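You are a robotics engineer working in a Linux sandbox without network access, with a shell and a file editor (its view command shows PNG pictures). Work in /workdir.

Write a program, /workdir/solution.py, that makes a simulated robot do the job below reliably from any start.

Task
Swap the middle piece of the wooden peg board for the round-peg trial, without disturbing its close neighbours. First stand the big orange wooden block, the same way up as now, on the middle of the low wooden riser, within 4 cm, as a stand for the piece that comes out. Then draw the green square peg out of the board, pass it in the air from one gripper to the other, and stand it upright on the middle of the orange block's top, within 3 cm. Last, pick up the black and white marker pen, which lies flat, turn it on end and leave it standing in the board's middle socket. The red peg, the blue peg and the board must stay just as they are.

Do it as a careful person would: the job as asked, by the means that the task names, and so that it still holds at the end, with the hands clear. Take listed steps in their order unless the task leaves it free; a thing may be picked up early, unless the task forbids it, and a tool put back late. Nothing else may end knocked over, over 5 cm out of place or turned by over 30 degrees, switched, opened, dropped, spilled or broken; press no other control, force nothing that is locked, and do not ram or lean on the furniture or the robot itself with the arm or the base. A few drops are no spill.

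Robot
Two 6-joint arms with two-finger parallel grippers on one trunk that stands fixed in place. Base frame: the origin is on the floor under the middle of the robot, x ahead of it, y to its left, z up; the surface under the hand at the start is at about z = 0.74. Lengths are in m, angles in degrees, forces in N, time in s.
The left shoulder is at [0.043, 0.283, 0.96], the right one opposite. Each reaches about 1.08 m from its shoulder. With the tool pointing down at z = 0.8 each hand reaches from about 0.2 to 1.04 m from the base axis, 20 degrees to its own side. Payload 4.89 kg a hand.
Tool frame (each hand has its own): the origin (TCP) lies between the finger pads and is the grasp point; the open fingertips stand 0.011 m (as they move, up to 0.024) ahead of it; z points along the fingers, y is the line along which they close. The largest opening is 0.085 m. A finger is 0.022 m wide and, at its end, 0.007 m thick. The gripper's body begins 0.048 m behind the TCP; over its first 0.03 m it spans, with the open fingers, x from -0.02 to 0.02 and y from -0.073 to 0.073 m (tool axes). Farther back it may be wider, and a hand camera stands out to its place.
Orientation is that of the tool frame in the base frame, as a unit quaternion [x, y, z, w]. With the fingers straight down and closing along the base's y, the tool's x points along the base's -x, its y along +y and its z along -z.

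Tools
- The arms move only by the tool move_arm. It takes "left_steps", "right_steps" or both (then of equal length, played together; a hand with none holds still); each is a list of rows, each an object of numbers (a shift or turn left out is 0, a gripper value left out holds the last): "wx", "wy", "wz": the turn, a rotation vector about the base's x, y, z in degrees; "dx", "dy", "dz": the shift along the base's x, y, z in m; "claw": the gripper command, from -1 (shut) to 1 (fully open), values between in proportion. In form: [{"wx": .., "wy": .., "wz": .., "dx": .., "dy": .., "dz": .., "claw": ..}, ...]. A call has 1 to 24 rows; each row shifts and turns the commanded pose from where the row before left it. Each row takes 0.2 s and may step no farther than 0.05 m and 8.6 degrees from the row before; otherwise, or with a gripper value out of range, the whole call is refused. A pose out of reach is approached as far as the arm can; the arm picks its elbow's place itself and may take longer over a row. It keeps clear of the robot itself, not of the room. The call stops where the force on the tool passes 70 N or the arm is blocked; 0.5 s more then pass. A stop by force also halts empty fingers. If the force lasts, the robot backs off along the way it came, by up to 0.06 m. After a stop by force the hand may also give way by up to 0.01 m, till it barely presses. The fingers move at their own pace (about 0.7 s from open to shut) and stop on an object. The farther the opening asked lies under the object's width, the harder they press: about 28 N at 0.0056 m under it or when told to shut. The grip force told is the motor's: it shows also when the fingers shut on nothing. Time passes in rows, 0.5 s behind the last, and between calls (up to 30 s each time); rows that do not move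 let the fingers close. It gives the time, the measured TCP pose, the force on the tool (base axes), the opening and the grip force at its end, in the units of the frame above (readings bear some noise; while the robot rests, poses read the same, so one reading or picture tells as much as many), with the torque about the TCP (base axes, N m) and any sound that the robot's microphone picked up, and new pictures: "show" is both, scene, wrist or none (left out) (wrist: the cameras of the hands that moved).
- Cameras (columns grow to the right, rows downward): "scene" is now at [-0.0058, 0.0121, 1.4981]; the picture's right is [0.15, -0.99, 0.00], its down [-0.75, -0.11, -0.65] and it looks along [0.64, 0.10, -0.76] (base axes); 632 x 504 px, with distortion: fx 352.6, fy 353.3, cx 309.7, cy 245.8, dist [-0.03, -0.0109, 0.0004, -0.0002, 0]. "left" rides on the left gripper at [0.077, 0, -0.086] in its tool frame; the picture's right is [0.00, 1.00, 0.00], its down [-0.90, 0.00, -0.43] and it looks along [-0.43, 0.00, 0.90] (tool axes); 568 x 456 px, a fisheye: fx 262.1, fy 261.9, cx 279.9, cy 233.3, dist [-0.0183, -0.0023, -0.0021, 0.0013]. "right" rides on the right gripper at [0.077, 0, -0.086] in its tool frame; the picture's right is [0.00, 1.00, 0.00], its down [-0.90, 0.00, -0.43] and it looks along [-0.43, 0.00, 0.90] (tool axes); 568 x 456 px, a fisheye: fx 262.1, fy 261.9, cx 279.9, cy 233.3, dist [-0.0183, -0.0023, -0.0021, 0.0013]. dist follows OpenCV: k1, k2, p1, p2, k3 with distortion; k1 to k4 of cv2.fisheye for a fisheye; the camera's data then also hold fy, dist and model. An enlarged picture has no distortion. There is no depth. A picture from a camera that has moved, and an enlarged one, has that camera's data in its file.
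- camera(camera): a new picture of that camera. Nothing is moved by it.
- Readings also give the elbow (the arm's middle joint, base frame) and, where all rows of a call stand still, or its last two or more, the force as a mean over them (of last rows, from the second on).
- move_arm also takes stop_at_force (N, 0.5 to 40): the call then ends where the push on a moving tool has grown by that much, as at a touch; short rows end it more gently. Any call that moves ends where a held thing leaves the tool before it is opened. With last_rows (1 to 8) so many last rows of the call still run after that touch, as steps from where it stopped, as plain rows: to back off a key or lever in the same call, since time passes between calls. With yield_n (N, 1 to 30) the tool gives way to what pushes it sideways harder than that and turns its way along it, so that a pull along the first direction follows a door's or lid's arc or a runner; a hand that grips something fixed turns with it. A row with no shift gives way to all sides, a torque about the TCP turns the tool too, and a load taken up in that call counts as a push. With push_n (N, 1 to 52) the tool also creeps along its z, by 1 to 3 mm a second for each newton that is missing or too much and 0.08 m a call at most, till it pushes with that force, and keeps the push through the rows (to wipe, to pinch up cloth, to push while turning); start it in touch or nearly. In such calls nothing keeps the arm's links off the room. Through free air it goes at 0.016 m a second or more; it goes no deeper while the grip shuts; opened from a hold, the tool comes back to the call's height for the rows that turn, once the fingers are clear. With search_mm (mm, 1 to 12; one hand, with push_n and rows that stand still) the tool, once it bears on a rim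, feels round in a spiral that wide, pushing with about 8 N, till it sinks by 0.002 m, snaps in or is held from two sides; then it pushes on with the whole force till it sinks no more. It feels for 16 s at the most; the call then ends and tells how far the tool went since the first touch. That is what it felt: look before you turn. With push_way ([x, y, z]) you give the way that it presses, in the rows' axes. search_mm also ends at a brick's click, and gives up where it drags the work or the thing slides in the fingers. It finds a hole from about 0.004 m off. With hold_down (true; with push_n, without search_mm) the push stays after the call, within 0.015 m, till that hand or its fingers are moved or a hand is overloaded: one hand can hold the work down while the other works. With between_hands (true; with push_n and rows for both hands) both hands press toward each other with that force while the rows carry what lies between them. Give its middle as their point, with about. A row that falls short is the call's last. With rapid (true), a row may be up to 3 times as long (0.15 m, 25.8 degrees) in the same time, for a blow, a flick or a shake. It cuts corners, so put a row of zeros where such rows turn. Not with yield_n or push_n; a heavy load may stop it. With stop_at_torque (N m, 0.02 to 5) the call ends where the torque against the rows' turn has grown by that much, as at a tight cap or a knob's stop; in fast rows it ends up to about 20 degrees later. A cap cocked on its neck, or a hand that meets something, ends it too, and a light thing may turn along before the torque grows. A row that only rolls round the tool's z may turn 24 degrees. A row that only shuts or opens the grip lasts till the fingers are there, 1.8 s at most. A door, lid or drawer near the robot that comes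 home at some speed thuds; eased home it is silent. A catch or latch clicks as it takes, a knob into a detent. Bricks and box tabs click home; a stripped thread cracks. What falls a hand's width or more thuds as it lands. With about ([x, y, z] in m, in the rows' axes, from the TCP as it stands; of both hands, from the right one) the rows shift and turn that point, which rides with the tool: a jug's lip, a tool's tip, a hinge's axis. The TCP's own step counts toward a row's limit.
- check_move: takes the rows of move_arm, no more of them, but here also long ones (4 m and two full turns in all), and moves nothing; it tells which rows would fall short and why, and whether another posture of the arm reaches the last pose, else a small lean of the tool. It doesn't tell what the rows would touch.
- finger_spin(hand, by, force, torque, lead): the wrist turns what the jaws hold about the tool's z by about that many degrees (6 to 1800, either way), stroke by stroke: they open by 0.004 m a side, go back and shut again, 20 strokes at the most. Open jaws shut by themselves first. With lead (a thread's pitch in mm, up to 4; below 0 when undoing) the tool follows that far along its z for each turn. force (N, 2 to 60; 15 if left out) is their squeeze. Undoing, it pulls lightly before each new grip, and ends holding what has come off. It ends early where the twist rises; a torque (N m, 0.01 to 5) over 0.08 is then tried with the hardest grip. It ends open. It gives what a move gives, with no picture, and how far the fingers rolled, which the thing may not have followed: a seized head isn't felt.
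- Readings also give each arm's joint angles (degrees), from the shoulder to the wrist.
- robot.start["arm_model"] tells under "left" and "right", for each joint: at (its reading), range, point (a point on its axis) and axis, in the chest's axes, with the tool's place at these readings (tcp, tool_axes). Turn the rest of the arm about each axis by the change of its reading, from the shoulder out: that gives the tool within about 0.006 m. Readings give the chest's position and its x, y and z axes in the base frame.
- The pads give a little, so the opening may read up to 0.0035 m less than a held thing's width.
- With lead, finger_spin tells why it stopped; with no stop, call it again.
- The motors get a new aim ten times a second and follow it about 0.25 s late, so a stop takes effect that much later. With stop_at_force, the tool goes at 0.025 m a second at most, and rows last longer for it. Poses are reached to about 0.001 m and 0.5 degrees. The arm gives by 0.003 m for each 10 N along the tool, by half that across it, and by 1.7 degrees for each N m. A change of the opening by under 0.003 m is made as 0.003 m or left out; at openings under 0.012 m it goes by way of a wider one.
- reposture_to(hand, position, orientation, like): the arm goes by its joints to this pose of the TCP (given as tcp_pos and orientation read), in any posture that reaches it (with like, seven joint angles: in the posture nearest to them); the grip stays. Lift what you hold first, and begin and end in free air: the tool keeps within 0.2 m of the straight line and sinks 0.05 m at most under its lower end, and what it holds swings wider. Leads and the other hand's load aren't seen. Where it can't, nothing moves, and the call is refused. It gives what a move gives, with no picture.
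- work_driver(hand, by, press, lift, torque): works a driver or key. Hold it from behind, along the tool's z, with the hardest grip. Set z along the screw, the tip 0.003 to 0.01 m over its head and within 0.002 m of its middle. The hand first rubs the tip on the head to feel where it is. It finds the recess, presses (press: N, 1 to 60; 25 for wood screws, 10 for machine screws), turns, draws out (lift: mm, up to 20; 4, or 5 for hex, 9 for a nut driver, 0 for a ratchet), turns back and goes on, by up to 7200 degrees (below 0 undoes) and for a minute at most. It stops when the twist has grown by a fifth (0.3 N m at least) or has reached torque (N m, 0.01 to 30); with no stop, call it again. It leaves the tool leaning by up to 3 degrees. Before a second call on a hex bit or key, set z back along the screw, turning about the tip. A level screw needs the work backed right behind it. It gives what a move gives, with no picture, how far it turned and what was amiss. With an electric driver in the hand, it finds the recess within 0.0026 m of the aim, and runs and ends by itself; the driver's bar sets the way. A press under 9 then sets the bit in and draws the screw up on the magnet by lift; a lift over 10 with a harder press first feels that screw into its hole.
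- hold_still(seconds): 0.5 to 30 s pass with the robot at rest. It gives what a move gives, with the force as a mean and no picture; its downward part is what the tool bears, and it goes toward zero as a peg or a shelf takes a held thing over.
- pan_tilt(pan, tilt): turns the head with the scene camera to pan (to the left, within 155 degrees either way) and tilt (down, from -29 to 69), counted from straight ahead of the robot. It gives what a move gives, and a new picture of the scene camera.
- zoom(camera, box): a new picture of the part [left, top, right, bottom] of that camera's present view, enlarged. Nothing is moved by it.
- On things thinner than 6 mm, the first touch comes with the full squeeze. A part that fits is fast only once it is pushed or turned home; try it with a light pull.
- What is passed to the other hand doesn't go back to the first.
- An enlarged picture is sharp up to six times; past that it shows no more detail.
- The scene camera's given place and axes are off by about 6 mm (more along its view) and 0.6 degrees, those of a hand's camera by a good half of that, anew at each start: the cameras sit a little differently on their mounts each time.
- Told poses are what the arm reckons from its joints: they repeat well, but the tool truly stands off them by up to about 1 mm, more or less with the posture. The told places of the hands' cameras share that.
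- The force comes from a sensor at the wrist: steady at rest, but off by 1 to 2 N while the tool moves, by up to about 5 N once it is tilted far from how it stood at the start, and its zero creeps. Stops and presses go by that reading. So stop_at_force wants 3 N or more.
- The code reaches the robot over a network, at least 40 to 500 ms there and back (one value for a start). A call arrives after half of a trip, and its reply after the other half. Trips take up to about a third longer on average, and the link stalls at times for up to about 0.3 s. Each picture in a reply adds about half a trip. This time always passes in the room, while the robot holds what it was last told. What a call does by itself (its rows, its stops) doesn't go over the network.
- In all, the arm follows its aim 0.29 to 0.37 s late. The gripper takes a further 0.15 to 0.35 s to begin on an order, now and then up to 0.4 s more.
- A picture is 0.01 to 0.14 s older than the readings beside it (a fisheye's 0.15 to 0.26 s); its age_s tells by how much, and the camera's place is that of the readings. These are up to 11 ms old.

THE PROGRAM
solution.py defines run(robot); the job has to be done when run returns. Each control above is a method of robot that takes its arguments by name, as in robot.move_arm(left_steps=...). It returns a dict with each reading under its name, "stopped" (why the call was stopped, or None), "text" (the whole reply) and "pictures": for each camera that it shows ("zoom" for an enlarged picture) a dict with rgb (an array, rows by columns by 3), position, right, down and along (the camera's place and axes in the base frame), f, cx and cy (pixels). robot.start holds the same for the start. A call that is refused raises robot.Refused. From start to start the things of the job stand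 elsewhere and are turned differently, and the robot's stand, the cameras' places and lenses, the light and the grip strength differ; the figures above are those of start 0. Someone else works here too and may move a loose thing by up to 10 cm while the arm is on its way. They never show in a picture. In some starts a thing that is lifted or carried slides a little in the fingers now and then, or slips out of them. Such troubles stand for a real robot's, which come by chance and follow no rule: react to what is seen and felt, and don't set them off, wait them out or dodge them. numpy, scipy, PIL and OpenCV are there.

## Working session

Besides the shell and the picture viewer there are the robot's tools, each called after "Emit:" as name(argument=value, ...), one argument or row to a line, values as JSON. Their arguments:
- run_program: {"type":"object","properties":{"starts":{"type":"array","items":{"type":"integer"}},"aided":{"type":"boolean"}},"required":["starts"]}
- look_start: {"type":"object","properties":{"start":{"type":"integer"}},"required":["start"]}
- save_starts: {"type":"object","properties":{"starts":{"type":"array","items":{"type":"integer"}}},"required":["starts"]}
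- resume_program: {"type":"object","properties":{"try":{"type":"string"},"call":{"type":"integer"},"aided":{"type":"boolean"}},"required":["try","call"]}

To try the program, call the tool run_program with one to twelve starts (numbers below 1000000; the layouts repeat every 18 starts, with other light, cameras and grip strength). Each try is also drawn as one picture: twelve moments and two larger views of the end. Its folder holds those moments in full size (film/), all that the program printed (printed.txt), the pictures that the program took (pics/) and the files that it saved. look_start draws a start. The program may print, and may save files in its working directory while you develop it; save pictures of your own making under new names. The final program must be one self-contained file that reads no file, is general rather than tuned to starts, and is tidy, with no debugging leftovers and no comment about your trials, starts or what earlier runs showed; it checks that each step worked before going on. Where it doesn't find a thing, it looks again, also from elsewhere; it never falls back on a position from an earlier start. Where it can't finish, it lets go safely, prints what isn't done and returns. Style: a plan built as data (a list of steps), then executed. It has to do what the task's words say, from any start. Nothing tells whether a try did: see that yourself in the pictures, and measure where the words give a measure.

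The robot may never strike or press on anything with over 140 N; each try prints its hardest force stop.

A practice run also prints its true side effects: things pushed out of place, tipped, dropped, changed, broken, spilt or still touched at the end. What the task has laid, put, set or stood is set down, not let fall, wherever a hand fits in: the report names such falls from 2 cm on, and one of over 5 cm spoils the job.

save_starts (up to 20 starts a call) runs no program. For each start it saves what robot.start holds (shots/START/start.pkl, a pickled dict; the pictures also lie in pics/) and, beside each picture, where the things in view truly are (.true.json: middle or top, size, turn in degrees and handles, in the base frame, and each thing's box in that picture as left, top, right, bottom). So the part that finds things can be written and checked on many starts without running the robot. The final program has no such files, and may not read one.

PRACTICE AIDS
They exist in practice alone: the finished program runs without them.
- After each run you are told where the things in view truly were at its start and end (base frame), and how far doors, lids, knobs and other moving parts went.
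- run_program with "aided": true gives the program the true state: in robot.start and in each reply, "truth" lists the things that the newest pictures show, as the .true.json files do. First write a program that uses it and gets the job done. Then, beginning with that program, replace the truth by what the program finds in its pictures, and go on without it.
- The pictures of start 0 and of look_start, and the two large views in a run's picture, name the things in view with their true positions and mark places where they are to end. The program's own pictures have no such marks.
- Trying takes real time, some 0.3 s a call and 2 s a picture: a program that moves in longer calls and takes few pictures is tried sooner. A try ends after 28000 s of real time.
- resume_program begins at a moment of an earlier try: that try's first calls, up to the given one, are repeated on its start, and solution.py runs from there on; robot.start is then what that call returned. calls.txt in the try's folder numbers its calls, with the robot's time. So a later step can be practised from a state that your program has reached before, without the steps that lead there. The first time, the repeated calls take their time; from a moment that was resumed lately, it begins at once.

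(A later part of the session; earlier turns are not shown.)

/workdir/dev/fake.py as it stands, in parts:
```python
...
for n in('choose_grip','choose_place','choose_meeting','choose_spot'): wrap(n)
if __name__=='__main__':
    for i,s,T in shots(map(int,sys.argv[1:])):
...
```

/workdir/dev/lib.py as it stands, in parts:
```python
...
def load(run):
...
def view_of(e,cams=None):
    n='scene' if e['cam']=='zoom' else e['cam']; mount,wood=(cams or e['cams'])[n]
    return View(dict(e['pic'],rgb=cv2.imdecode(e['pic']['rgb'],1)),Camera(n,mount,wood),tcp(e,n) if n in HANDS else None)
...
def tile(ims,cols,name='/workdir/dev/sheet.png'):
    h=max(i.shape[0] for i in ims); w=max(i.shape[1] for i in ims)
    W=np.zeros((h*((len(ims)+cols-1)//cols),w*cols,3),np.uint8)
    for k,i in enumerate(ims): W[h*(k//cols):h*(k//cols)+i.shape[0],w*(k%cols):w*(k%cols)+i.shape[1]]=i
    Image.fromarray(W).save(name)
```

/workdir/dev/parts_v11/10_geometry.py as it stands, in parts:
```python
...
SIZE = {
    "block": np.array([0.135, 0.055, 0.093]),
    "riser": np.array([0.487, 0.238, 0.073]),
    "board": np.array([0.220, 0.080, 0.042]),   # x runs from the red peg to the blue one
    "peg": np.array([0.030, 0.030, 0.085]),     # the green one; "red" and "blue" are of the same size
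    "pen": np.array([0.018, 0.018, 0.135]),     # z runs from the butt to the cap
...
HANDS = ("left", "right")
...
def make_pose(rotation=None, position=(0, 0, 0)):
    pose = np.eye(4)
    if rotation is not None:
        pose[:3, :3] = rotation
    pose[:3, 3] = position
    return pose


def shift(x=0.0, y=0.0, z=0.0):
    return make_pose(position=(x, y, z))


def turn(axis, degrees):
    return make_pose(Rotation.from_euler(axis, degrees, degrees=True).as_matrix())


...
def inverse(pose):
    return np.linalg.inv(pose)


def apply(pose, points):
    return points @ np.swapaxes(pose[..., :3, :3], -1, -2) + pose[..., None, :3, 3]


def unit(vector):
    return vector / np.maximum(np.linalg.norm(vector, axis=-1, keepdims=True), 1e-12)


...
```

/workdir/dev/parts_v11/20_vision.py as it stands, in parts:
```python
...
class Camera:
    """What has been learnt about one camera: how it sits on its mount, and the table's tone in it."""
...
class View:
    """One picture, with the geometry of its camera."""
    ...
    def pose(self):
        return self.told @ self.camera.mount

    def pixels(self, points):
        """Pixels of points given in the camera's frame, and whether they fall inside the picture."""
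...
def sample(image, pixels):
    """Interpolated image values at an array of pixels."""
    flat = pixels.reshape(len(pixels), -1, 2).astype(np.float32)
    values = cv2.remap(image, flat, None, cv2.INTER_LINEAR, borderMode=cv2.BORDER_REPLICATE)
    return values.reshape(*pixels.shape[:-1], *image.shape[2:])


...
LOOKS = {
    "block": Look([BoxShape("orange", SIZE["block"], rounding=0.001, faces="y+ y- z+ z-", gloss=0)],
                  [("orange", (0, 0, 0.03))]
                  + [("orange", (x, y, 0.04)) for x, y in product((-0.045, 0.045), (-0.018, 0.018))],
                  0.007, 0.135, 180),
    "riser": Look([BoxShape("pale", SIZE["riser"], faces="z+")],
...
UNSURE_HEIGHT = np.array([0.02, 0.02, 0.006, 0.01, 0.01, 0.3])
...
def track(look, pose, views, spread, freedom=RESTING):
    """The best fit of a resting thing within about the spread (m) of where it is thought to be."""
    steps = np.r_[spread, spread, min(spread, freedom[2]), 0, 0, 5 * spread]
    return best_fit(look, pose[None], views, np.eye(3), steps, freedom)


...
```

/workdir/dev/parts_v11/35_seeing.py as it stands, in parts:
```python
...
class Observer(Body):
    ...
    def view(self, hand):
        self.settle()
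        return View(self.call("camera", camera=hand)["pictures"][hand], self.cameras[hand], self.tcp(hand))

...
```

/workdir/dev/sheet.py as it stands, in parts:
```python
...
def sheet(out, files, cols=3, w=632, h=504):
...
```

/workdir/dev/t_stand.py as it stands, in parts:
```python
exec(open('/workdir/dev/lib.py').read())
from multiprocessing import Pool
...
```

```bash
cd /workdir && ls runs/032_start1017/pics/*.png | xargs -n1 basename | sed -n 28,52p | tr '\n' ' '; echo; ls runs/032_start1023/pics/*.png | xargs -n1 basename | sed -n 22,75p | tr '\n' ' '; echo; sed -n 60,185p runs/032_start1023/calls.txt | tr '\n' ';'; sed -n 130,362p parts/10_geometry.py
```

```text
088_right.png 089_zoom.png 100_zoom.png 101_scene.png 102_zoom.png 108_right.png 111_right.png 118_right.png 119_zoom.png 130_zoom.png 131_scene.png 132_scene.png 133_scene.png 134_zoom.png 135_scene.png 139_left.png 146_right.png 152_left.png 159_right.png 164_zoom.png 165_scene.png 166_scene.png 167_scene.png 168_zoom.png 169_scene.png 
065_zoom.png 067_zoom.png 068_scene.png 069_zoom.png 075_left.png 078_left.png 086_left.png 087_zoom.png 097_zoom.png 098_scene.png 099_zoom.png 106_left.png 110_left.png 117_left.png 118_zoom.png 123_left.png 124_zoom.png 133_zoom.png 134_scene.png 135_zoom.png 140_left.png 144_left.png 150_left.png 151_zoom.png 156_left.png 157_zoom.png 161_left.png 162_zoom.png 165_left.png 166_zoom.png 170_left.png 171_zoom.png 174_left.png 175_zoom.png 183_zoom.png 184_scene.png 185_scene.png 186_scene.png 187_scene.png 191_left.png 197_right.png 204_left.png 211_right.png 218_left.png 224_zoom.png 225_scene.png 226_scene.png 227_scene.png 228_scene.png 232_left.png 238_right.png 245_left.png 251_right.png 259_left.png 
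60 107.3 s move_arm;61 108.4 s hold_still;62 108.5 s camera;63 111.2 s move_arm;64 112.3 s hold_still;65 112.4 s camera;66 115.0 s move_arm;67 117.2 s move_arm;68 118.3 s hold_still;69 120.4 s move_arm;70 121.5 s hold_still;71 121.6 s camera;72 121.7 s zoom;73 124.0 s check_move;74 127.0 s move_arm;75 128.1 s hold_still;76 130.5 s move_arm;77 130.6 s check_move;78 134.1 s move_arm;79 135.2 s hold_still;80 135.3 s zoom;81 137.0 s pan_tilt;82 138.0 s zoom;83 142.0 s move_arm;84 142.1 s check_move;85 146.0 s move_arm;86 149.9 s move_arm;87 151.0 s hold_still;88 151.1 s camera;89 154.1 s move_arm;90 155.2 s hold_still;91 155.2 s camera;92 157.7 s move_arm;93 159.9 s move_arm;94 161.0 s hold_still;95 163.1 s move_arm;96 164.2 s hold_still;97 164.3 s camera;98 164.5 s zoom;99 167.0 s check_move;100 171.3 s move_arm;101 172.4 s hold_still;102 172.5 s camera;103 172.6 s zoom;104 177.3 s move_arm;105 178.4 s hold_still;106 180.7 s move_arm;107 180.8 s check_move;108 184.4 s move_arm;109 187.9 s move_arm;110 189.0 s hold_still;111 189.1 s zoom;112 190.7 s pan_tilt;113 191.5 s zoom;114 195.0 s move_arm;115 195.1 s check_move;116 199.0 s move_arm;117 200.1 s hold_still;118 200.2 s camera;119 202.8 s move_arm;120 203.9 s hold_still;121 204.2 s camera;122 206.8 s move_arm;123 209.0 s move_arm;124 210.1 s hold_still;125 212.2 s move_arm;126 213.3 s hold_still;127 213.4 s camera;128 213.6 s zoom;129 215.5 s check_move;130 218.6 s move_arm;131 219.7 s hold_still;132 219.9 s camera;133 220.0 s zoom;134 225.4 s move_arm;135 226.5 s hold_still;136 226.6 s camera;137 226.7 s zoom;138 232.5 s move_arm;139 233.6 s hold_still;140 233.7 s camera;141 233.8 s zoom;142 239.4 s move_arm;143 240.5 s hold_still;144 240.6 s camera;145 240.7 s zoom;146 244.7 s move_arm;147 245.8 s hold_still;148 245.8 s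 camera;149 246.0 s zoom;150 250.6 s move_arm;151 251.7 s hold_still;152 254.0 s move_arm;153 254.1 s check_move;154 259.2 s move_arm;155 260.3 s hold_still;156 260.4 s zoom;157 262.2 s pan_tilt;158 264.4 s pan_tilt;159 267.1 s pan_tilt;160 269.5 s pan_tilt;161 270.4 s check_move;162 273.0 s move_arm;163 274.1 s hold_still;164 274.1 s camera;165 274.3 s check_move;166 276.9 s move_arm;167 277.8 s check_move;168 280.9 s move_arm;169 282.0 s hold_still;170 282.0 s camera;171 282.2 s check_move;172 285.3 s move_arm;173 286.3 s check_move;174 289.8 s move_arm;175 290.9 s hold_still;176 290.9 s camera;177 291.1 s check_move;178 294.7 s move_arm;179 295.8 s check_move;180 300.2 s move_arm;181 301.2 s hold_still;182 301.3 s camera;183 301.8 s check_move;184 306.1 s move_arm;185 309.6 s move_arm;
TOOL_DOWN = np.diag([-1.0, 1.0, -1.0])


def tool_poses(coords):
    """Tool poses from rows of x, y, z, heading, roll, tilt.

    With a tilt above zero the fingers lean toward the heading and the camera is underneath."""
    coords = np.atleast_2d(coords)
    poses = np.tile(np.eye(4), (len(coords), 1, 1))
    angles = coords[:, 3:] * [1, 1, -1]
    poses[:, :3, :3] = Rotation.from_euler("ZXY", angles, degrees=True).as_matrix() @ TOOL_DOWN
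    poses[:, :3, 3] = coords[:, :3]
    return poses


def tool_pose(position, toward=0.0, tilt=0.0):
    return tool_poses([*position, toward, 0.0, tilt])[0]


def tool_coords(pose):
    angles = Rotation.from_matrix(pose[:3, :3] @ TOOL_DOWN).as_euler("ZXY", degrees=True)
    return np.r_[pose[:3, 3], angles * [1, 1, -1]]


def line(*coords):
    """Closely spaced tool poses along straight legs through the given tool coordinates."""
    rows = [coords[0]]
    for a, b in zip(coords, coords[1:]):
        count = max(np.linalg.norm(b[:3] - a[:3]) / 0.012, np.abs(b[3:] - a[3:]).max() / 4, 1)
        rows.extend(np.linspace(a, b, int(np.ceil(count)) + 1)[1:])
    return tool_poses(np.array(rows))


def straight(start, end):
    """The short straight path between two tool poses."""
    a, b = tool_coords(start), tool_coords(end)
    b[3:] = a[3:] + (b[3:] - a[3:] + 180) % 360 - 180
    return line(a, b)


# ---------------------------------------------------------------- arms

def fingertip(opening):
    """How far the fingertips stand ahead of the TCP; they swing on links 57 mm long."""
    return np.sqrt(0.057 ** 2 - (opening / 2 - 0.005) ** 2) - 0.033


def hand_balls(opening):
    """Balls (x, y, z, radius) in the tool frame that cover the gripper and its camera."""
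    tip, half = fingertip(opening), opening / 2
    balls = [(0.083, 0, -0.099, 0.024), (0.055, 0, -0.12, 0.012), (0, 0, -0.112, 0.04), (0, 0, -0.145, 0.04)]
    for side in (-1, 1):
        balls += [(x, side * (half + 0.004), tip - back, 0.004)
                  for x in (-0.007, 0.007) for back in (0.004, 0.018, 0.032)]
        balls += [(0, side * (half + 0.016), tip - 0.05, 0.015), (0, side * (0.03 + 0.55 * half), -0.068, 0.02),
                  (0, side * 0.02, -0.08, 0.022), (0, side * (0.055 + 0.17 * half), -0.062 - 0.5 * half, 0.012)]
        balls += [(-0.043, side * 0.01, z, 0.012) for z in (-0.093, -0.111)]
    return np.array(balls)


def box_balls(size, pitch=0.04):
    """Balls (x, y, z, radius) that line the edges and faces of a box."""
    radius = min(size.min() / 2, 0.012)
    axes = [np.linspace(-s / 2 + radius, s / 2 - radius, int(np.ceil((s - 2 * radius) / pitch)) + 1) for s in size]
    return np.array([(*point, radius) for point in product(*axes)])


class Arm:
    """Closed-form kinematics and a ball model of one six-joint arm, elbow up."""

    def __init__(self, hand, start):
        model = start["arm_model"][hand]
        points = np.array(model["point"]) + start["chest position"]
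        across = np.array(model["axis"][1])

        def in_plane(a, b):
            return np.linalg.norm(np.cross(points[a] - points[b], across))

        self.side = 1.0 if hand == "left" else -1.0
        self.base = points[0]
        self.upper, self.fore = in_plane(3, 0), in_plane(4, 3)
        self.wrist = abs((points[6] - points[5]) @ model["axis"][5])
        self.offset = abs((points[5] - points[0]) @ across)
        self.tool = abs((np.array(model["tcp"]) - model["point"][5]) @ model["axis"][6])
        self.limits = np.array(model["range"])[[0, 1, 3, 4, 5, 6]]

    def solve(self, poses):
        """Joint angles, and the places of the joints, for an array of tool poses; stretched if out of reach."""
        def dot(a, b):
            return (a * b).sum(-1)

        along = poses[:, :3, 2]
        centre = poses[:, :3, 3] - self.tool * along
        arm = centre - self.base
        skew = np.arcsin((self.offset / np.hypot(arm[:, 0], arm[:, 1])).clip(0, 1))
        q1 = np.arctan2(-self.side * arm[:, 1], arm[:, 0]) - skew
        ahead = np.stack([np.cos(q1), -self.side * np.sin(q1), 0 * q1], 1)
        inward = np.stack([-np.sin(q1), -self.side * np.cos(q1), 0 * q1], 1)
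        q5 = np.arccos(dot(along, inward).clip(-1, 1))
        pitch = np.arctan2(-dot(along, ahead), -along[:, 2])
        link = np.cos(pitch)[:, None] * ahead - np.sin(pitch)[:, None] * UP
        wrist = centre - self.wrist * link
        x, z = dot(wrist - self.base, ahead), wrist[:, 2] - self.base[2]
        q3 = np.arccos(((x * x + z * z - self.upper ** 2 - self.fore ** 2) / (2 * self.upper * self.fore)).clip(-1, 1))
        q2 = np.arctan2(x, z) - np.arctan2(self.fore * np.sin(q3), self.upper + self.fore * np.cos(q3))
        q4 = (q2 + q3 - pitch + 1.33) % (2 * np.pi) - 1.33
        tool_x = poses[:, :3, 0]
        q6 = -self.side * np.arctan2(dot(np.cross(-link, tool_x), along), dot(-link, tool_x))
        elbow = self.base + self.upper * (np.sin(q2)[:, None] * ahead + np.cos(q2)[:, None] * UP)
        places = dict(inward=inward, elbow=elbow, wrist=wrist, link=link, centre=centre, along=along)
        return np.degrees(np.stack([q1, q2, q3, q4, q5, q6], 1)), places

    def slack(self, poses):
        """Degrees left to the nearest joint limit, stretched elbow or straight wrist; below 0 if none."""
        angles = self.solve(poses)[0]
        room = np.minimum(angles - self.limits[:, 0], self.limits[:, 1] - angles).min(1)
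        return np.minimum.reduce([room, angles[:, 2] - 10, angles[:, 4] - 12, 165 - angles[:, 4]])

    def link_balls(self, poses):
        """Balls over the shoulder with the upper arm, over the forearm, and over the wrist."""
        def rod(a, b, radius, count):
            share = np.linspace(0, 1, count)[None, :, None]
            points = a[:, None] * (1 - share) + b[:, None] * share
            return np.concatenate([points, np.full((*points.shape[:2], 1), radius)], 2)

        places = self.solve(poses)[1]
        inward, elbow, wrist, centre = (places[k] for k in ("inward", "elbow", "wrist", "centre"))
        base = np.broadcast_to(self.base, elbow.shape)
        fore_end = wrist - (self.offset - 0.007) * inward
        upper = np.concatenate([rod(base - 0.14 * UP, base + 0.01 * UP, 0.068, 3),
                                rod(base + 0.14 * inward, elbow + 0.14 * inward, 0.066, 7)], 1)
        fore = np.concatenate([rod(elbow, elbow + 0.05 * inward, 0.062, 2), rod(elbow, fore_end, 0.046, 8)], 1)
        wrists = np.concatenate([rod(fore_end + 0.06 * inward, wrist - 0.02 * places["link"], 0.048, 2),
                                 rod(centre - 0.02 * places["along"], centre + 0.06 * places["along"], 0.046, 3)], 1)
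        return upper, fore, wrists


def placed(poses, balls):
    """Balls of the tool frame at each of the tool poses."""
    points = apply(poses, balls[:, :3])
    return np.concatenate([points, np.broadcast_to(balls[:, 3:], (*points.shape[:2], 1))], 2)


def ball_gap(a, b):
    """Smallest gap between two sets of balls, for each pose."""
    apart = np.linalg.norm(a[:, :, None, :3] - b[:, None, :, :3], axis=3)
    return (apart - a[:, :, None, 3] - b[:, None, :, 3]).min((1, 2))


def box_gap(balls, pose, size):
    outside = np.maximum(np.abs(apply(inverse(pose), balls[..., :3])) - size / 2, 0)
    return (np.linalg.norm(outside, axis=-1) - balls[..., 3]).min(1)


HEAD_POST = np.array([[(-0.05, 0, z, 0.07) for z in np.arange(0.8, 1.6, 0.08)]])
BASE_PLATE = (shift(0.02, 0, 0.76), np.array([0.31, 1.16, 0.08]))
LINK_MARGIN = 0.02


@dataclass
class Space:
    """What one arm has to keep clear of, and what it carries."""
    arm: Arm
    opening: float
    boxes: list                     # (pose, size) of the things that stand about
    walls: list                     # the same for what cannot be passed over
    other_arm: np.ndarray           # balls
    load: np.ndarray = None         # balls of the held thing in the tool frame
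    hazards: list = ()              # (weight, pose, size) of what a falling load should not hit

    def tool_balls(self):
        balls = hand_balls(self.opening)
        return balls if self.load is None else np.vstack([balls, self.load])

    def clearance(self, poses):
        """The least gap (m) between the arm and anything else, at each tool pose."""
        upper, fore, wrists = self.arm.link_balls(poses)
        tool = placed(poses, self.tool_balls())
        links = np.concatenate([fore, wrists], 1) + [0, 0, 0, LINK_MARGIN]
        moving = np.concatenate([tool, links], 1)
        gaps = [(links[..., 2] - links[..., 3]).min(1) - TABLE_Z - 0.02,
                ball_gap(np.concatenate([tool, wrists], 1), upper) - 0.01, ball_gap(tool, fore),
                ball_gap(np.concatenate([moving, upper], 1), HEAD_POST)]
        gaps += [box_gap(moving, pose, size) for pose, size in [*self.boxes, BASE_PLATE]]
        whole = np.concatenate([moving, upper], 1)
        gaps += [box_gap(whole, pose, size) for pose, size in self.walls]
        gaps.append(ball_gap(whole, self.other_arm) - 0.01)
        return np.min(gaps, 0)

    def free(self, path, margin):
        """Whether the arm can follow a path smoothly, with that much clearance."""
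        jump = np.abs(np.diff(self.arm.solve(path)[0], axis=0)).max(initial=0)
        return jump <= 25 and self.arm.slack(path).min() >= 0 and self.clearance(path).min() >= margin

    def lifted(self, path, margin):
        """The path raised just as far as the tool needs to pass over the table and what is on it."""
        balls = placed(path, self.tool_balls())
        ground = np.full(balls.shape[:2], TABLE_Z)
        for pose, size in self.boxes:
            over = beside(balls, pose, size) < balls[..., 3] + margin
            ground = np.where(over, np.maximum(ground, pose[2, 3] + half_height(pose, size)), ground)
        need = (ground + margin + balls[..., 3] - balls[..., 2]).max(1).clip(0)
        steps = np.abs(np.subtract.outer(np.arange(len(path)), np.arange(len(path))))
        raised = path.copy()
        raised[:, 2, 3] += (need[None] - 0.012 * np.maximum(steps - 1, 0)).max(1)
        return np.concatenate([straight(path[0], raised[0]), raised, straight(raised[-1], path[-1])])

    def risk(self, stations):
        """How long a detour (m) is worth making to keep the load from passing over or near the hazards."""
        if self.load is None:
            return 0.0
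        balls = placed(line(*stations), self.load)
        return sum(weight * (ramp((balls[..., 3] - beside(balls, pose, size)).max(1), -0.11, 0) ** 3).sum()
                   for weight, pose, size in self.hazards)

    def hides(self, pose, eye, points):
        """Whether the arm, or the body of its gripper, is in the line of sight from an eye to the points."""
        gripper = placed(pose[None], hand_balls(self.opening))
        balls = np.concatenate([*self.arm.link_balls(pose[None]), gripper], 1)[0]
        balls = balls[balls[:, 3] > 0.01]
        sight = np.linspace(points, np.broadcast_to(eye, points.shape), 60).reshape(-1, 1, 3)
        return (np.linalg.norm(sight - balls[:, :3], axis=2) < balls[:, 3] + 0.01).any()

    def routes(self, start, goal, margin):
        """Free paths between two tool poses, straight or by way of one more, the shortest and safest first."""
        a, b = tool_coords(start), tool_coords(goal)
        ends = np.array([start, goal])
        change = np.diff(self.arm.solve(ends)[0], axis=0)[0]
        b[3] += 360 * np.round((a[3] + self.arm.side * (change[5] - change[0]) - b[3]) / 360)
        ways = [(np.linalg.norm(b[:3] - a[:3]) - 0.01, (a, b))]
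        for spot, rise, share in product(grid(0.08, (0.34, -0.45), (0.85, 0.7)), (0, 0.15), (0.5, 0, 1)):
            via = a + share * (b - a)
```

```bash
cd /workdir && python3 - <<'E'
from PIL import Image
fs=[('032_start1017',n) for n in ('071_zoom','077_right','081_right','119_zoom','134_zoom','146_right','159_right')]+[('032_start1023',n) for n in ('069_zoom','075_left','175_zoom','218_left','211_right')]
W=Image.new('RGB',(4*480,3*385))
for k,(r,n) in enumerate(fs):
    im=Image.open(f'runs/{r}/pics/{n}.png').convert('RGB').resize((480,385)); W.paste(im,(480*(k%4),385*(k//4)))
W.save('dev/sheet.png')
E
```

```text
(no output)
```

View /workdir/dev/sheet.png

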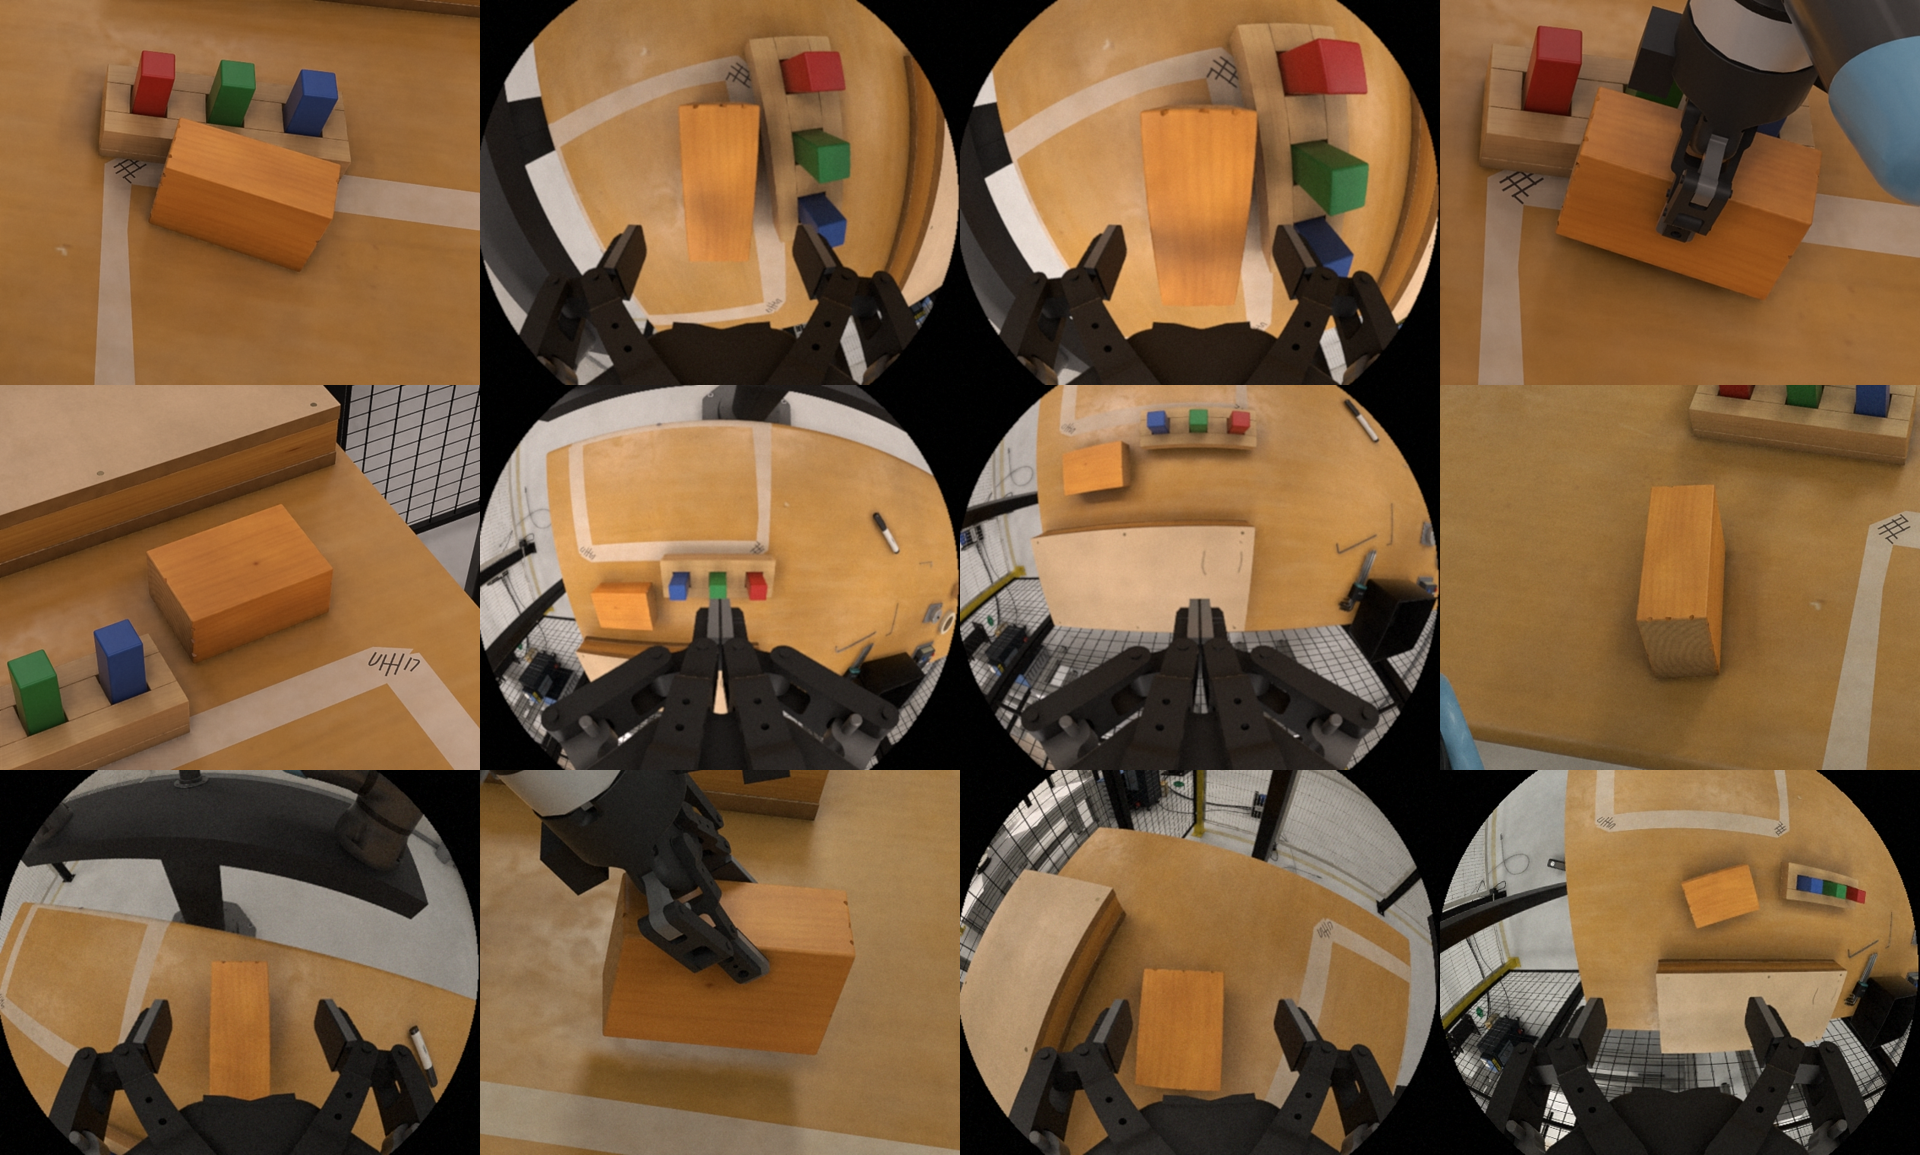

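```bash
cd /workdir && cat > solution.py <<'E'
import numpy as np
def run(robot):
    s=robot.start
    for k in s:
        if k.startswith(("left_tcp","right_tcp","left_ori","right_ori","left_gr","right_gr","stopped","clock")): print(k,s[k])
    print(s["text"][:600])
    r=robot.camera(camera="scene")
    for t in r["truth"]:
        if "block" in t["name"] or "riser" in t["name"]: print(t)
E
cat runs/032_start1017/pics/118_right.json | head -c 600; echo; cat runs/032_start1023/pics/174_left.json | head -c 600
```

```text
{"position": [0.4497, -0.2359, 0.9224], "right": [-0.9772, 0.2121, 0.0017], "down": [0.1921, 0.8818, 0.4308], "along": [0.0899, 0.4214, -0.9024], "f": 262.1, "cx": 279.9, "cy": 233.3, "fy": 261.9, "dist": [-0.0183, -0.0023, -0.0021, 0.0013], "model": "fisheye", "age_s": 0.221}
{"position": [0.6321, -0.1024, 0.9813], "right": [-0.9981, -0.0613, -0.0022], "down": [-0.0574, 0.9469, -0.3165], "along": [0.0215, -0.3157, -0.9486], "f": 262.1, "cx": 279.9, "cy": 233.3, "fy": 261.9, "dist": [-0.0183, -0.0023, -0.0021, 0.0013], "model": "fisheye", "age_s": 0.176}
```

Emit:
resume_program(
  try="032_start1017",
  call=102,
  aided=true,
)

```text
start 1017: the program ran to its end; ended at 191 s after 1 calls; force stops 0; side effects: block tipped; block was dropped, not set down; wooden block was let fall 9 cm into its place; picture: runs/033_start1017/film.png
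truly, at the start (base frame, m): wooden block middle [0.465, -0.16, 0.786], turned -102.0 degrees; wooden riser top [0.874, -0.288, 0.813], turned -90.0 degrees; green square peg middle [0.558, -0.15, 0.794], turned -90.0 degrees; marker pen middle [0.448, 0.261, 0.749], turned -128.0 degrees; middle peg socket top [0.558, -0.15, 0.752], turned -90.0 degrees; red square peg middle [0.558, -0.08, 0.794], turned -90.0 degrees; blue square peg middle [0.558, -0.22, 0.794], turned -90.0 degrees; peg board middle [0.558, -0.15, 0.761], turned -90.0 degrees; wooden riser middle [0.874, -0.288, 0.776], turned -90.0 degrees
truly, at the end (base frame, m): wooden block middle [0.63, -0.36, 0.767], turned -89.0 degrees; wooden riser top [0.874, -0.288, 0.813], turned -90.0 degrees; green square peg middle [0.558, -0.15, 0.794], turned -90.0 degrees; marker pen middle [0.448, 0.261, 0.749], turned -128.0 degrees; middle peg socket top [0.558, -0.15, 0.752], turned -90.0 degrees; red square peg middle [0.558, -0.08, 0.794], turned -90.0 degrees; blue square peg middle [0.558, -0.22, 0.794], turned -90.0 degrees; wooden riser middle [0.874, -0.288, 0.776], turned -90.0 degrees; peg board middle [0.558, -0.15, 0.761], turned -90.0 degrees; thin hex key middle [0.525, 0.49, 0.741], turned 97.0 degrees; wooden cube middle [0.61, 0.81, 0.765], turned -78.0 degrees
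stopped stopped in row 18 (right hand): the held thing left the tool; the commanded pose is now the measured one
clock 190.5
left_tcp_pos [0.4513, 0.5801, 1.1]
left_orientation [0.001, 1.0, -0.003, -0.002]
left_gripper_width 0.0851
left_grip_force 0.2
right_tcp_pos [0.7755, -0.3168, 0.9126]
right_orientation [0.802, -0.597, -0.003, 0.005]
right_gripper_width 0.0
right_grip_force 18.6
stopped in row 18 (right hand) the held thing left the tool; the commanded pose is now the measured one
clock: 190.5
left_tcp_pos: [0.4513, 0.5801, 1.1]
left_orientation: [0.001, 1.0, -0.003, -0.002]
left_ft_force: [0.5, -0.1, 0.4]
left_moment: [0.04, 0.05, 0.0]
left_gripper_width: 0.0851
left_grip_force: 0.2
left_joint angles: [-40.8, -12.0, 0.0, 106.9, 94.5, 89.9, -40.9]
left_elbow: [-0.0027, 0.357, 1.376]
right_tcp_pos: [0.7755, -0.3168, 0.9126]
right_orientation: [0.802, -0.597, -0.003, 0.005]
right_ft_force: [-0.2, -0.3, -0.5]
right_moment: [0.04, -0.03, 0.01]
right_gripper_width: 0.0
right_grip_force: 18.6
right_joint angles: [-2.4, 36.1, 0.0, 76.1, 111.6, 90.3, -109.1]
right_elbow: [0.309
{'name': 'wooden block', 'centre': [0.63, -0.36, 0.767], 'size': [0.135, 0.055, 0.093], 'yaw': -89.0, 'tilt': 90, 'foot_top_z': [0.74, 0.795]}
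{'name': 'wooden riser', 'top': [0.874, -0.288, 0.813], 'size': [0.44, 0.2], 'yaw': -90.0}
{'name': 'wooden riser', 'centre': [0.874, -0.288, 0.776], 'size': [0.487, 0.238, 0.073], 'yaw': -90.0, 'tilt': 0, 'foot_top_z': [0.74, 0.813]}
```

Emit:
resume_program(
  try="032_start1023",
  call=150,
  aided=true,
)

```text
start 1023: the program ran to its end; ended at 251 s after 1 calls; force stops 0; side effects: block tipped; picture: runs/034_start1023/film.png
truly, at the start (base frame, m): wooden block middle [0.439, 0.244, 0.786], turned 13.0 degrees; wooden riser top [0.996, 0.052, 0.813], turned -90.0 degrees; green square peg middle [0.68, 0.191, 0.794], turned -90.0 degrees; marker pen middle [0.442, 0.575, 0.749], turned 42.0 degrees; middle peg socket top [0.68, 0.191, 0.752], turned -90.0 degrees; red square peg middle [0.68, 0.261, 0.794], turned -90.0 degrees; blue square peg middle [0.68, 0.121, 0.794], turned -90.0 degrees; thin hex key middle [0.575, 0.64, 0.741], turned 97.0 degrees
truly, at the end (base frame, m): wooden block middle [0.723, -0.062, 0.767], turned 109.0 degrees; wooden riser top [0.996, 0.052, 0.813], turned -90.0 degrees; green square peg middle [0.68, 0.191, 0.794], turned -90.0 degrees; marker pen middle [0.442, 0.575, 0.749], turned 42.0 degrees; middle peg socket top [0.68, 0.191, 0.752], turned -90.0 degrees; red square peg middle [0.68, 0.261, 0.794], turned -90.0 degrees; blue square peg middle [0.68, 0.121, 0.794], turned -90.0 degrees; wooden riser middle [0.996, 0.052, 0.776], turned -90.0 degrees; peg board middle [0.68, 0.191, 0.761], turned -90.0 degrees
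stopped stopped in row 12 (left hand): the held thing left the tool; the commanded pose is now the measured one
clock 250.6
left_tcp_pos [0.8481, -0.0121, 0.9343]
left_orientation [0.786, -0.492, 0.316, 0.202]
left_gripper_width 0.0
left_grip_force 1.1
right_tcp_pos [0.3894, -0.4992, 1.1]
right_orientation [-0.001, 1.0, 0.001, 0.001]
right_gripper_width 0.0851
right_grip_force 0.0
stopped in row 12 (left hand) the held thing left the tool; the commanded pose is now the measured one
clock: 250.6
left_tcp_pos: [0.8481, -0.0121, 0.9343]
left_orientation: [0.786, -0.492, 0.316, 0.202]
left_ft_force: [-0.6, 0.6, 1.2]
left_moment: [-0.01, -0.05, 0.05]
left_gripper_width: 0.0
left_grip_force: 1.1
left_joint angles: [11.3, 49.2, 0.0, 67.9, 147.1, 56.1, 136.5]
left_elbow: [0.3742, 0.3499, 1.2379]
right_tcp_pos: [0.3894, -0.4992, 1.1]
right_orientation: [-0.001, 1.0, 0.001, 0.001]
right_ft_force: [-0.5, -0.1, -0.5]
right_moment: [0.02, -0.06, -0.01]
right_gripper_width: 0.0851
right_grip_force: 0.0
right_joint angles: [-36.9, -25.2, 0.0, 115.6, 90.4, 89.9, -36.9]
right_elbow: [-0.
{'name': 'wooden block', 'centre': [0.723, -0.062, 0.767], 'size': [0.135, 0.055, 0.093], 'yaw': 109.0, 'tilt': 90, 'foot_top_z': [0.74, 0.795]}
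{'name': 'wooden riser', 'top': [0.996, 0.052, 0.813], 'size': [0.44, 0.2], 'yaw': -90.0}
{'name': 'wooden riser', 'centre': [0.996, 0.052, 0.776], 'size': [0.487, 0.238, 0.073], 'yaw': -90.0, 'tilt': 0, 'foot_top_z': [0.74, 0.813]}
```

```bash
cd /workdir && cat > dev/t_tex.py <<'E'
exec(open('/workdir/dev/lib.py').read())
import json
def pic(run,n):
    d=json.load(open(f'/workdir/runs/{run}/pics/{n}.json')); d['rgb']=np.array(Image.open(f'/workdir/runs/{run}/pics/{n}.png').convert('RGB')); return d
def mkview(run,n,cams):
    d=pic(run,n); name=n.split('_')[1]; name='scene' if name=='zoom' else name
    cam=cams.setdefault(name,Camera(name)); tool=None
    if name in HANDS:
        told=make_pose(np.c_[d["right"],d["down"],d["along"]],d["position"])
        rel=make_pose(np.array([[0,1,0],[-.9,0,-.43],[-.43,0,.9]]).T/np.array([1,.9974,.9974]),(0.077,0,-0.086)); tool=told@inverse(rel)
    return View(d,cam,tool)
def face(view,pose,u,v,step=0.0005):
    size=SIZE['block']; u,v=np.array(u,float),np.array(v,float); n=np.cross(u,v)
    us=np.arange(-abs(u)@size/2,abs(u)@size/2,step); vs=np.arange(-abs(v)@size/2,abs(v)@size/2,step)
    pts=n*size/2+us[None,:,None]*u+vs[::-1][:,None,None]*v
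    tc=inverse(view.pose())@pose; eye=inverse(tc)[:3,3]; cosv=unit(eye-n*size/2)@n
    px,seen=view.pixels(apply(tc,pts.reshape(-1,3)).reshape(pts.shape))
    return cv2.remap(view.lens['rgb'],px.astype(np.float32),None,cv2.INTER_CUBIC)*seen[...,None].astype(np.uint8),cosv
FACES={'z+':((1,0,0),(0,1,0)),'z-':((-1,0,0),(0,1,0)),'y+':((-1,0,0),(0,0,1)),'y-':((1,0,0),(0,0,1)),'x+':((0,1,0),(0,0,1)),'x-':((0,-1,0),(0,0,1))}
def show(im):
    g=im.astype(np.float32).mean(2); m=np.median(g[g>0]) if (g>0).any() else 1; return np.clip(128+(g/m-1)*600,0,255).astype(np.uint8)[...,None].repeat(3,2)
if __name__=='__main__':
    ims=[]
    up17=shift(.465,-.16,.786)@turn('z',-102); ly17=shift(.63,-.36,.767)@turn('z',-89)@turn('x',90)
    up23=shift(.439,.244,.786)@turn('z',13); ly23=shift(.723,-.062,.767)@turn('z',109)@turn('x',90)
    for run,items in (('032_start1017',[('071_zoom',up17),('077_right',up17),('081_right',up17),('134_zoom',ly17),('146_right',ly17),('159_right',ly17)]),('032_start1023',[('069_zoom',up23),('075_left',up23),('078_left',up23),('218_left',ly23),('211_right',ly23),('197_right',ly23)])):
        cams={}; mkview(run,'000_scene',cams)
        for n,P in items:
            v=mkview(run,n,cams); f=track(LOOKS['block'],P,[v],0.006,UNSURE_HEIGHT); f=track(LOOKS['block'],f.pose,[v],0.002,UNSURE_HEIGHT); print(run,n,round(f.match,2))
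            for k,(a,b) in FACES.items():
                im,c=face(v,f.pose,a,b)
                if c>0.3 and k[0]!='x':
                    im=show(im).copy(); cv2.putText(im,f'{run[-2:]} {n} {k} {c:.2f}',(2,12),0,.4,(255,0,0)); ims.append(im)
    tile(ims,5)
E
python3 dev/t_tex.py
```

```text
032_start1017 071_zoom 0.97
032_start1017 077_right 0.97
032_start1017 081_right 0.92
032_start1017 134_zoom 0.85
032_start1017 146_right 0.85
032_start1017 159_right 0.88
032_start1023 069_zoom 0.83
032_start1023 075_left 0.88
032_start1023 078_left 0.81
032_start1023 218_left 0.98
032_start1023 211_right 1.0
032_start1023 197_right 0.97
```

View /workdir/dev/sheet.png

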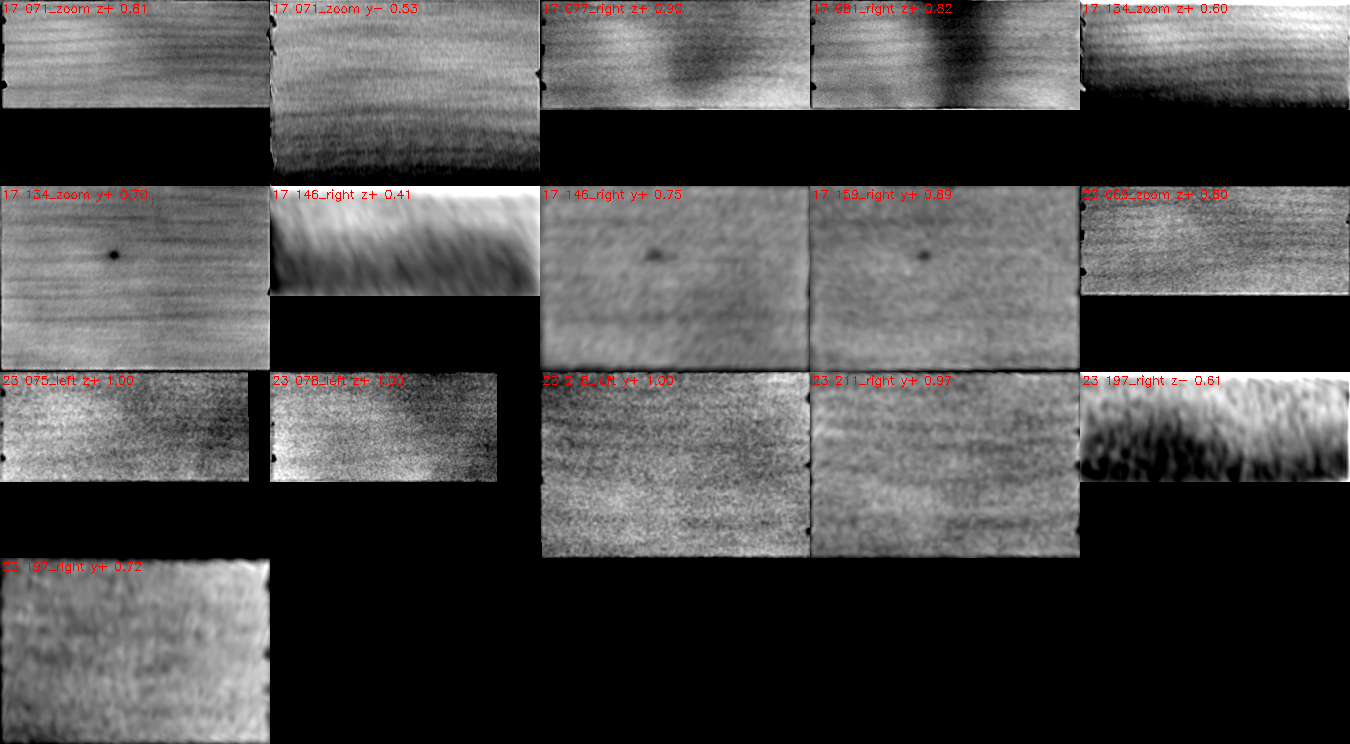

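```bash
cd /workdir && cat > dev/t_tex2.py <<'E'
import sys; sys.argv=sys.argv[:1]
exec(open('/workdir/dev/t_tex.py').read().split("if __name__")[0])
import os
def raw(view,pose):
    xs,ys=np.arange(-0.064,0.0641,0.0005),np.arange(-0.025,0.0251,0.0005)
    pts=np.stack(np.broadcast_arrays(xs[None],ys[:,None],SIZE['block'][2]/2),-1)
    px,seen=view.pixels(apply(inverse(view.pose())@pose,pts))
    return np.log(sample(view.rgb,px)+8)
out={}
for run in sorted(r for r in os.listdir('runs') if r[:3] in('018','024','017')):
    if not os.path.exists(f'runs/{run}/log.pkl'): continue
    L=load(run); items=[]
    for e in L:
        if e['cam']=='zoom' and 'block' in e['at'] and not e['held'] and 'peg' in e['at'] and e['at']['peg'][2,3]<.9 and e['tag'] in('pick/find','put/confirm','survey/find'):
            v=view_of(e); P=e['at']['block']; t=e['R']['block']
            if np.linalg.norm(P[:3,3]-t['centre'])>0.02: P=shift(*t['centre'])@turn('z',t['yaw'])
            c,seen=v.pixels(apply(inverse(v.pose()),P[None,:3,3]))
            if not seen[0] or np.abs(c[0]/v.rgb.shape[1::-1]-.5).max()>.12: continue
            f=track(LOOKS['block'],P,[v],0.003,UNSURE_HEIGHT)
            if f.match>.6: items.append((e['tag'],e['clock'],v.lens['f'],f.pose,raw(v,f.pose)))
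    out[run]=items; print(run,[(a,round(b),round(c)) for a,b,c,_,_ in items])
cams={}; mkview('032_start1017','000_scene',cams); v=mkview('032_start1017','134_zoom',cams)
f=track(LOOKS['block'],shift(.63,-.36,.767)@turn('z',-89)@turn('x',90),[v],0.006,UNSURE_HEIGHT); f=track(LOOKS['block'],f.pose,[v],0.002,UNSURE_HEIGHT)
out['side17']=[('side',0,0,f.pose,raw(v,f.pose))]
pickle.dump(out,open('dev/tex.pkl','wb'))
E
timeout 500 python3 dev/t_tex2.py | cut -c1-200 | tail -22
cat > dev/t_tex3.py <<'E'
import pickle,numpy as np,cv2
out=pickle.load(open('/workdir/dev/tex.pkl','rb'))
def grain(r,sx=16,sy=1.2,big=7):
    g=r.mean(2); g=cv2.GaussianBlur(g,(0,0),sx,sigmaY=sy)-cv2.GaussianBlur(g,(0,0),sx,sigmaY=big); return g[4:-4].astype(np.float32)
def like(a,b): return max(cv2.matchTemplate(a,np.ascontiguousarray(t[4:-4]),cv2.TM_CCOEFF_NORMED).max() for t in (b,b[::-1,::-1]))
def mirror(a,b): return like(a,b[::-1])
for p in ((16,1.2,7),(24,1.5,6),(16,1,4),(30,1,4)):
    same=[];null=[];side=[]
    for run,it in out.items():
        if run=='side17' or len(it)<2: continue
        ref=[x for x in it if x[0]=='pick/find'][0]
        for x in it:
            if x is not ref and x[1]>ref[1]: same.append(like(grain(ref[4],*p),grain(x[4],*p))); null.append(mirror(grain(ref[4],*p),grain(x[4],*p)))
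        side.append(like(grain(ref[4],*p),grain(out['side17'][0][4],*p)))
    print(p,'same',np.percentile(same,[0,10,50,100]).round(2),'mirror',np.percentile(null,[0,50,90,100]).round(2),'side17',np.percentile(side,[0,50,100]).round(2),len(same))
ims=[np.clip(128+grain(x[4])*6000,0,255).astype(np.uint8) for run,it in list(out.items())[-9:] for x in it[-3:]]
W=np.zeros((100*((len(ims)+5)//6),260*6),np.uint8)
for k,i in enumerate(ims): W[100*(k//6):100*(k//6)+i.shape[0],260*(k%6):260*(k%6)+i.shape[1]]=i
cv2.imwrite('/workdir/dev/sheet.png',W)
E
python3 dev/t_tex3.py
```

```text
017_start454 [('pick/find', 116, 1108), ('put/confirm', 226, 2171)]
017_start455 [('pick/find', 125, 1101), ('put/confirm', 228, 2054)]
017_start456 [('pick/find', 110, 1175), ('put/confirm', 215, 2224)]
017_start457 [('pick/find', 108, 1330), ('put/confirm', 206, 2353)]
018_start447 [('pick/find', 117, 1300), ('put/confirm', 226, 2319)]
018_start458 [('pick/find', 102, 1319), ('pick/find', 151, 1322), ('put/confirm', 242, 2377)]
018_start459 [('pick/find', 113, 1260), ('put/confirm', 176, 2097)]
018_start460 [('pick/find', 117, 1186), ('put/confirm', 210, 2203)]
018_start461 [('pick/find', 123, 1167), ('put/confirm', 202, 2118), ('pick/find', 339, 1550), ('put/confirm', 396, 2118)]
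018_start462 [('pick/find', 126, 1242)]
024_start463 [('pick/find', 111, 1146), ('put/confirm', 219, 2293)]
024_start464 [('pick/find', 124, 1293), ('put/confirm', 210, 2255)]
024_start465 [('pick/find', 112, 1291), ('put/confirm', 256, 2370)]
024_start466 [('pick/find', 108, 1216), ('pick/find', 174, 1264), ('put/confirm', 278, 2202)]
024_start467 [('pick/find', 118, 1286), ('put/confirm', 222, 2344)]
024_start468 [('pick/find', 107, 1176), ('put/confirm', 168, 2064)]
024_start469 [('pick/find', 122, 1168), ('put/confirm', 231, 2175)]
024_start470 [('pick/find', 119, 1179), ('put/confirm', 218, 2162)]
024_start471 [('pick/find', 107, 1224), ('put/confirm', 195, 2213)]
024_start472 [('pick/find', 126, 1098), ('put/confirm', 238, 2152)]
024_start473 [('pick/find', 106, 1128), ('pick/find', 182, 1140), ('put/confirm', 330, 2071)]
024_start474 [('pick/find', 106, 1162), ('pick/find', 195, 1216), ('put/confirm', 307, 2201)]
(16, 1.2, 7) same [0.14 0.33 0.83 0.95] mirror [0.03 0.11 0.18 0.23] side17 [0.81 0.86 0.89] 37
(24, 1.5, 6) same [0.16 0.36 0.87 0.96] mirror [0.04 0.13 0.2  0.25] side17 [0.82 0.87 0.89] 37
(16, 1, 4) same [0.19 0.35 0.88 0.97] mirror [0.04 0.11 0.16 0.17] side17 [0.86 0.91 0.94] 37
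(30, 1, 4) same [0.22 0.38 0.9  0.98] mirror [0.06 0.16 0.19 0.23] side17 [0.87 0.91 0.93] 37
```

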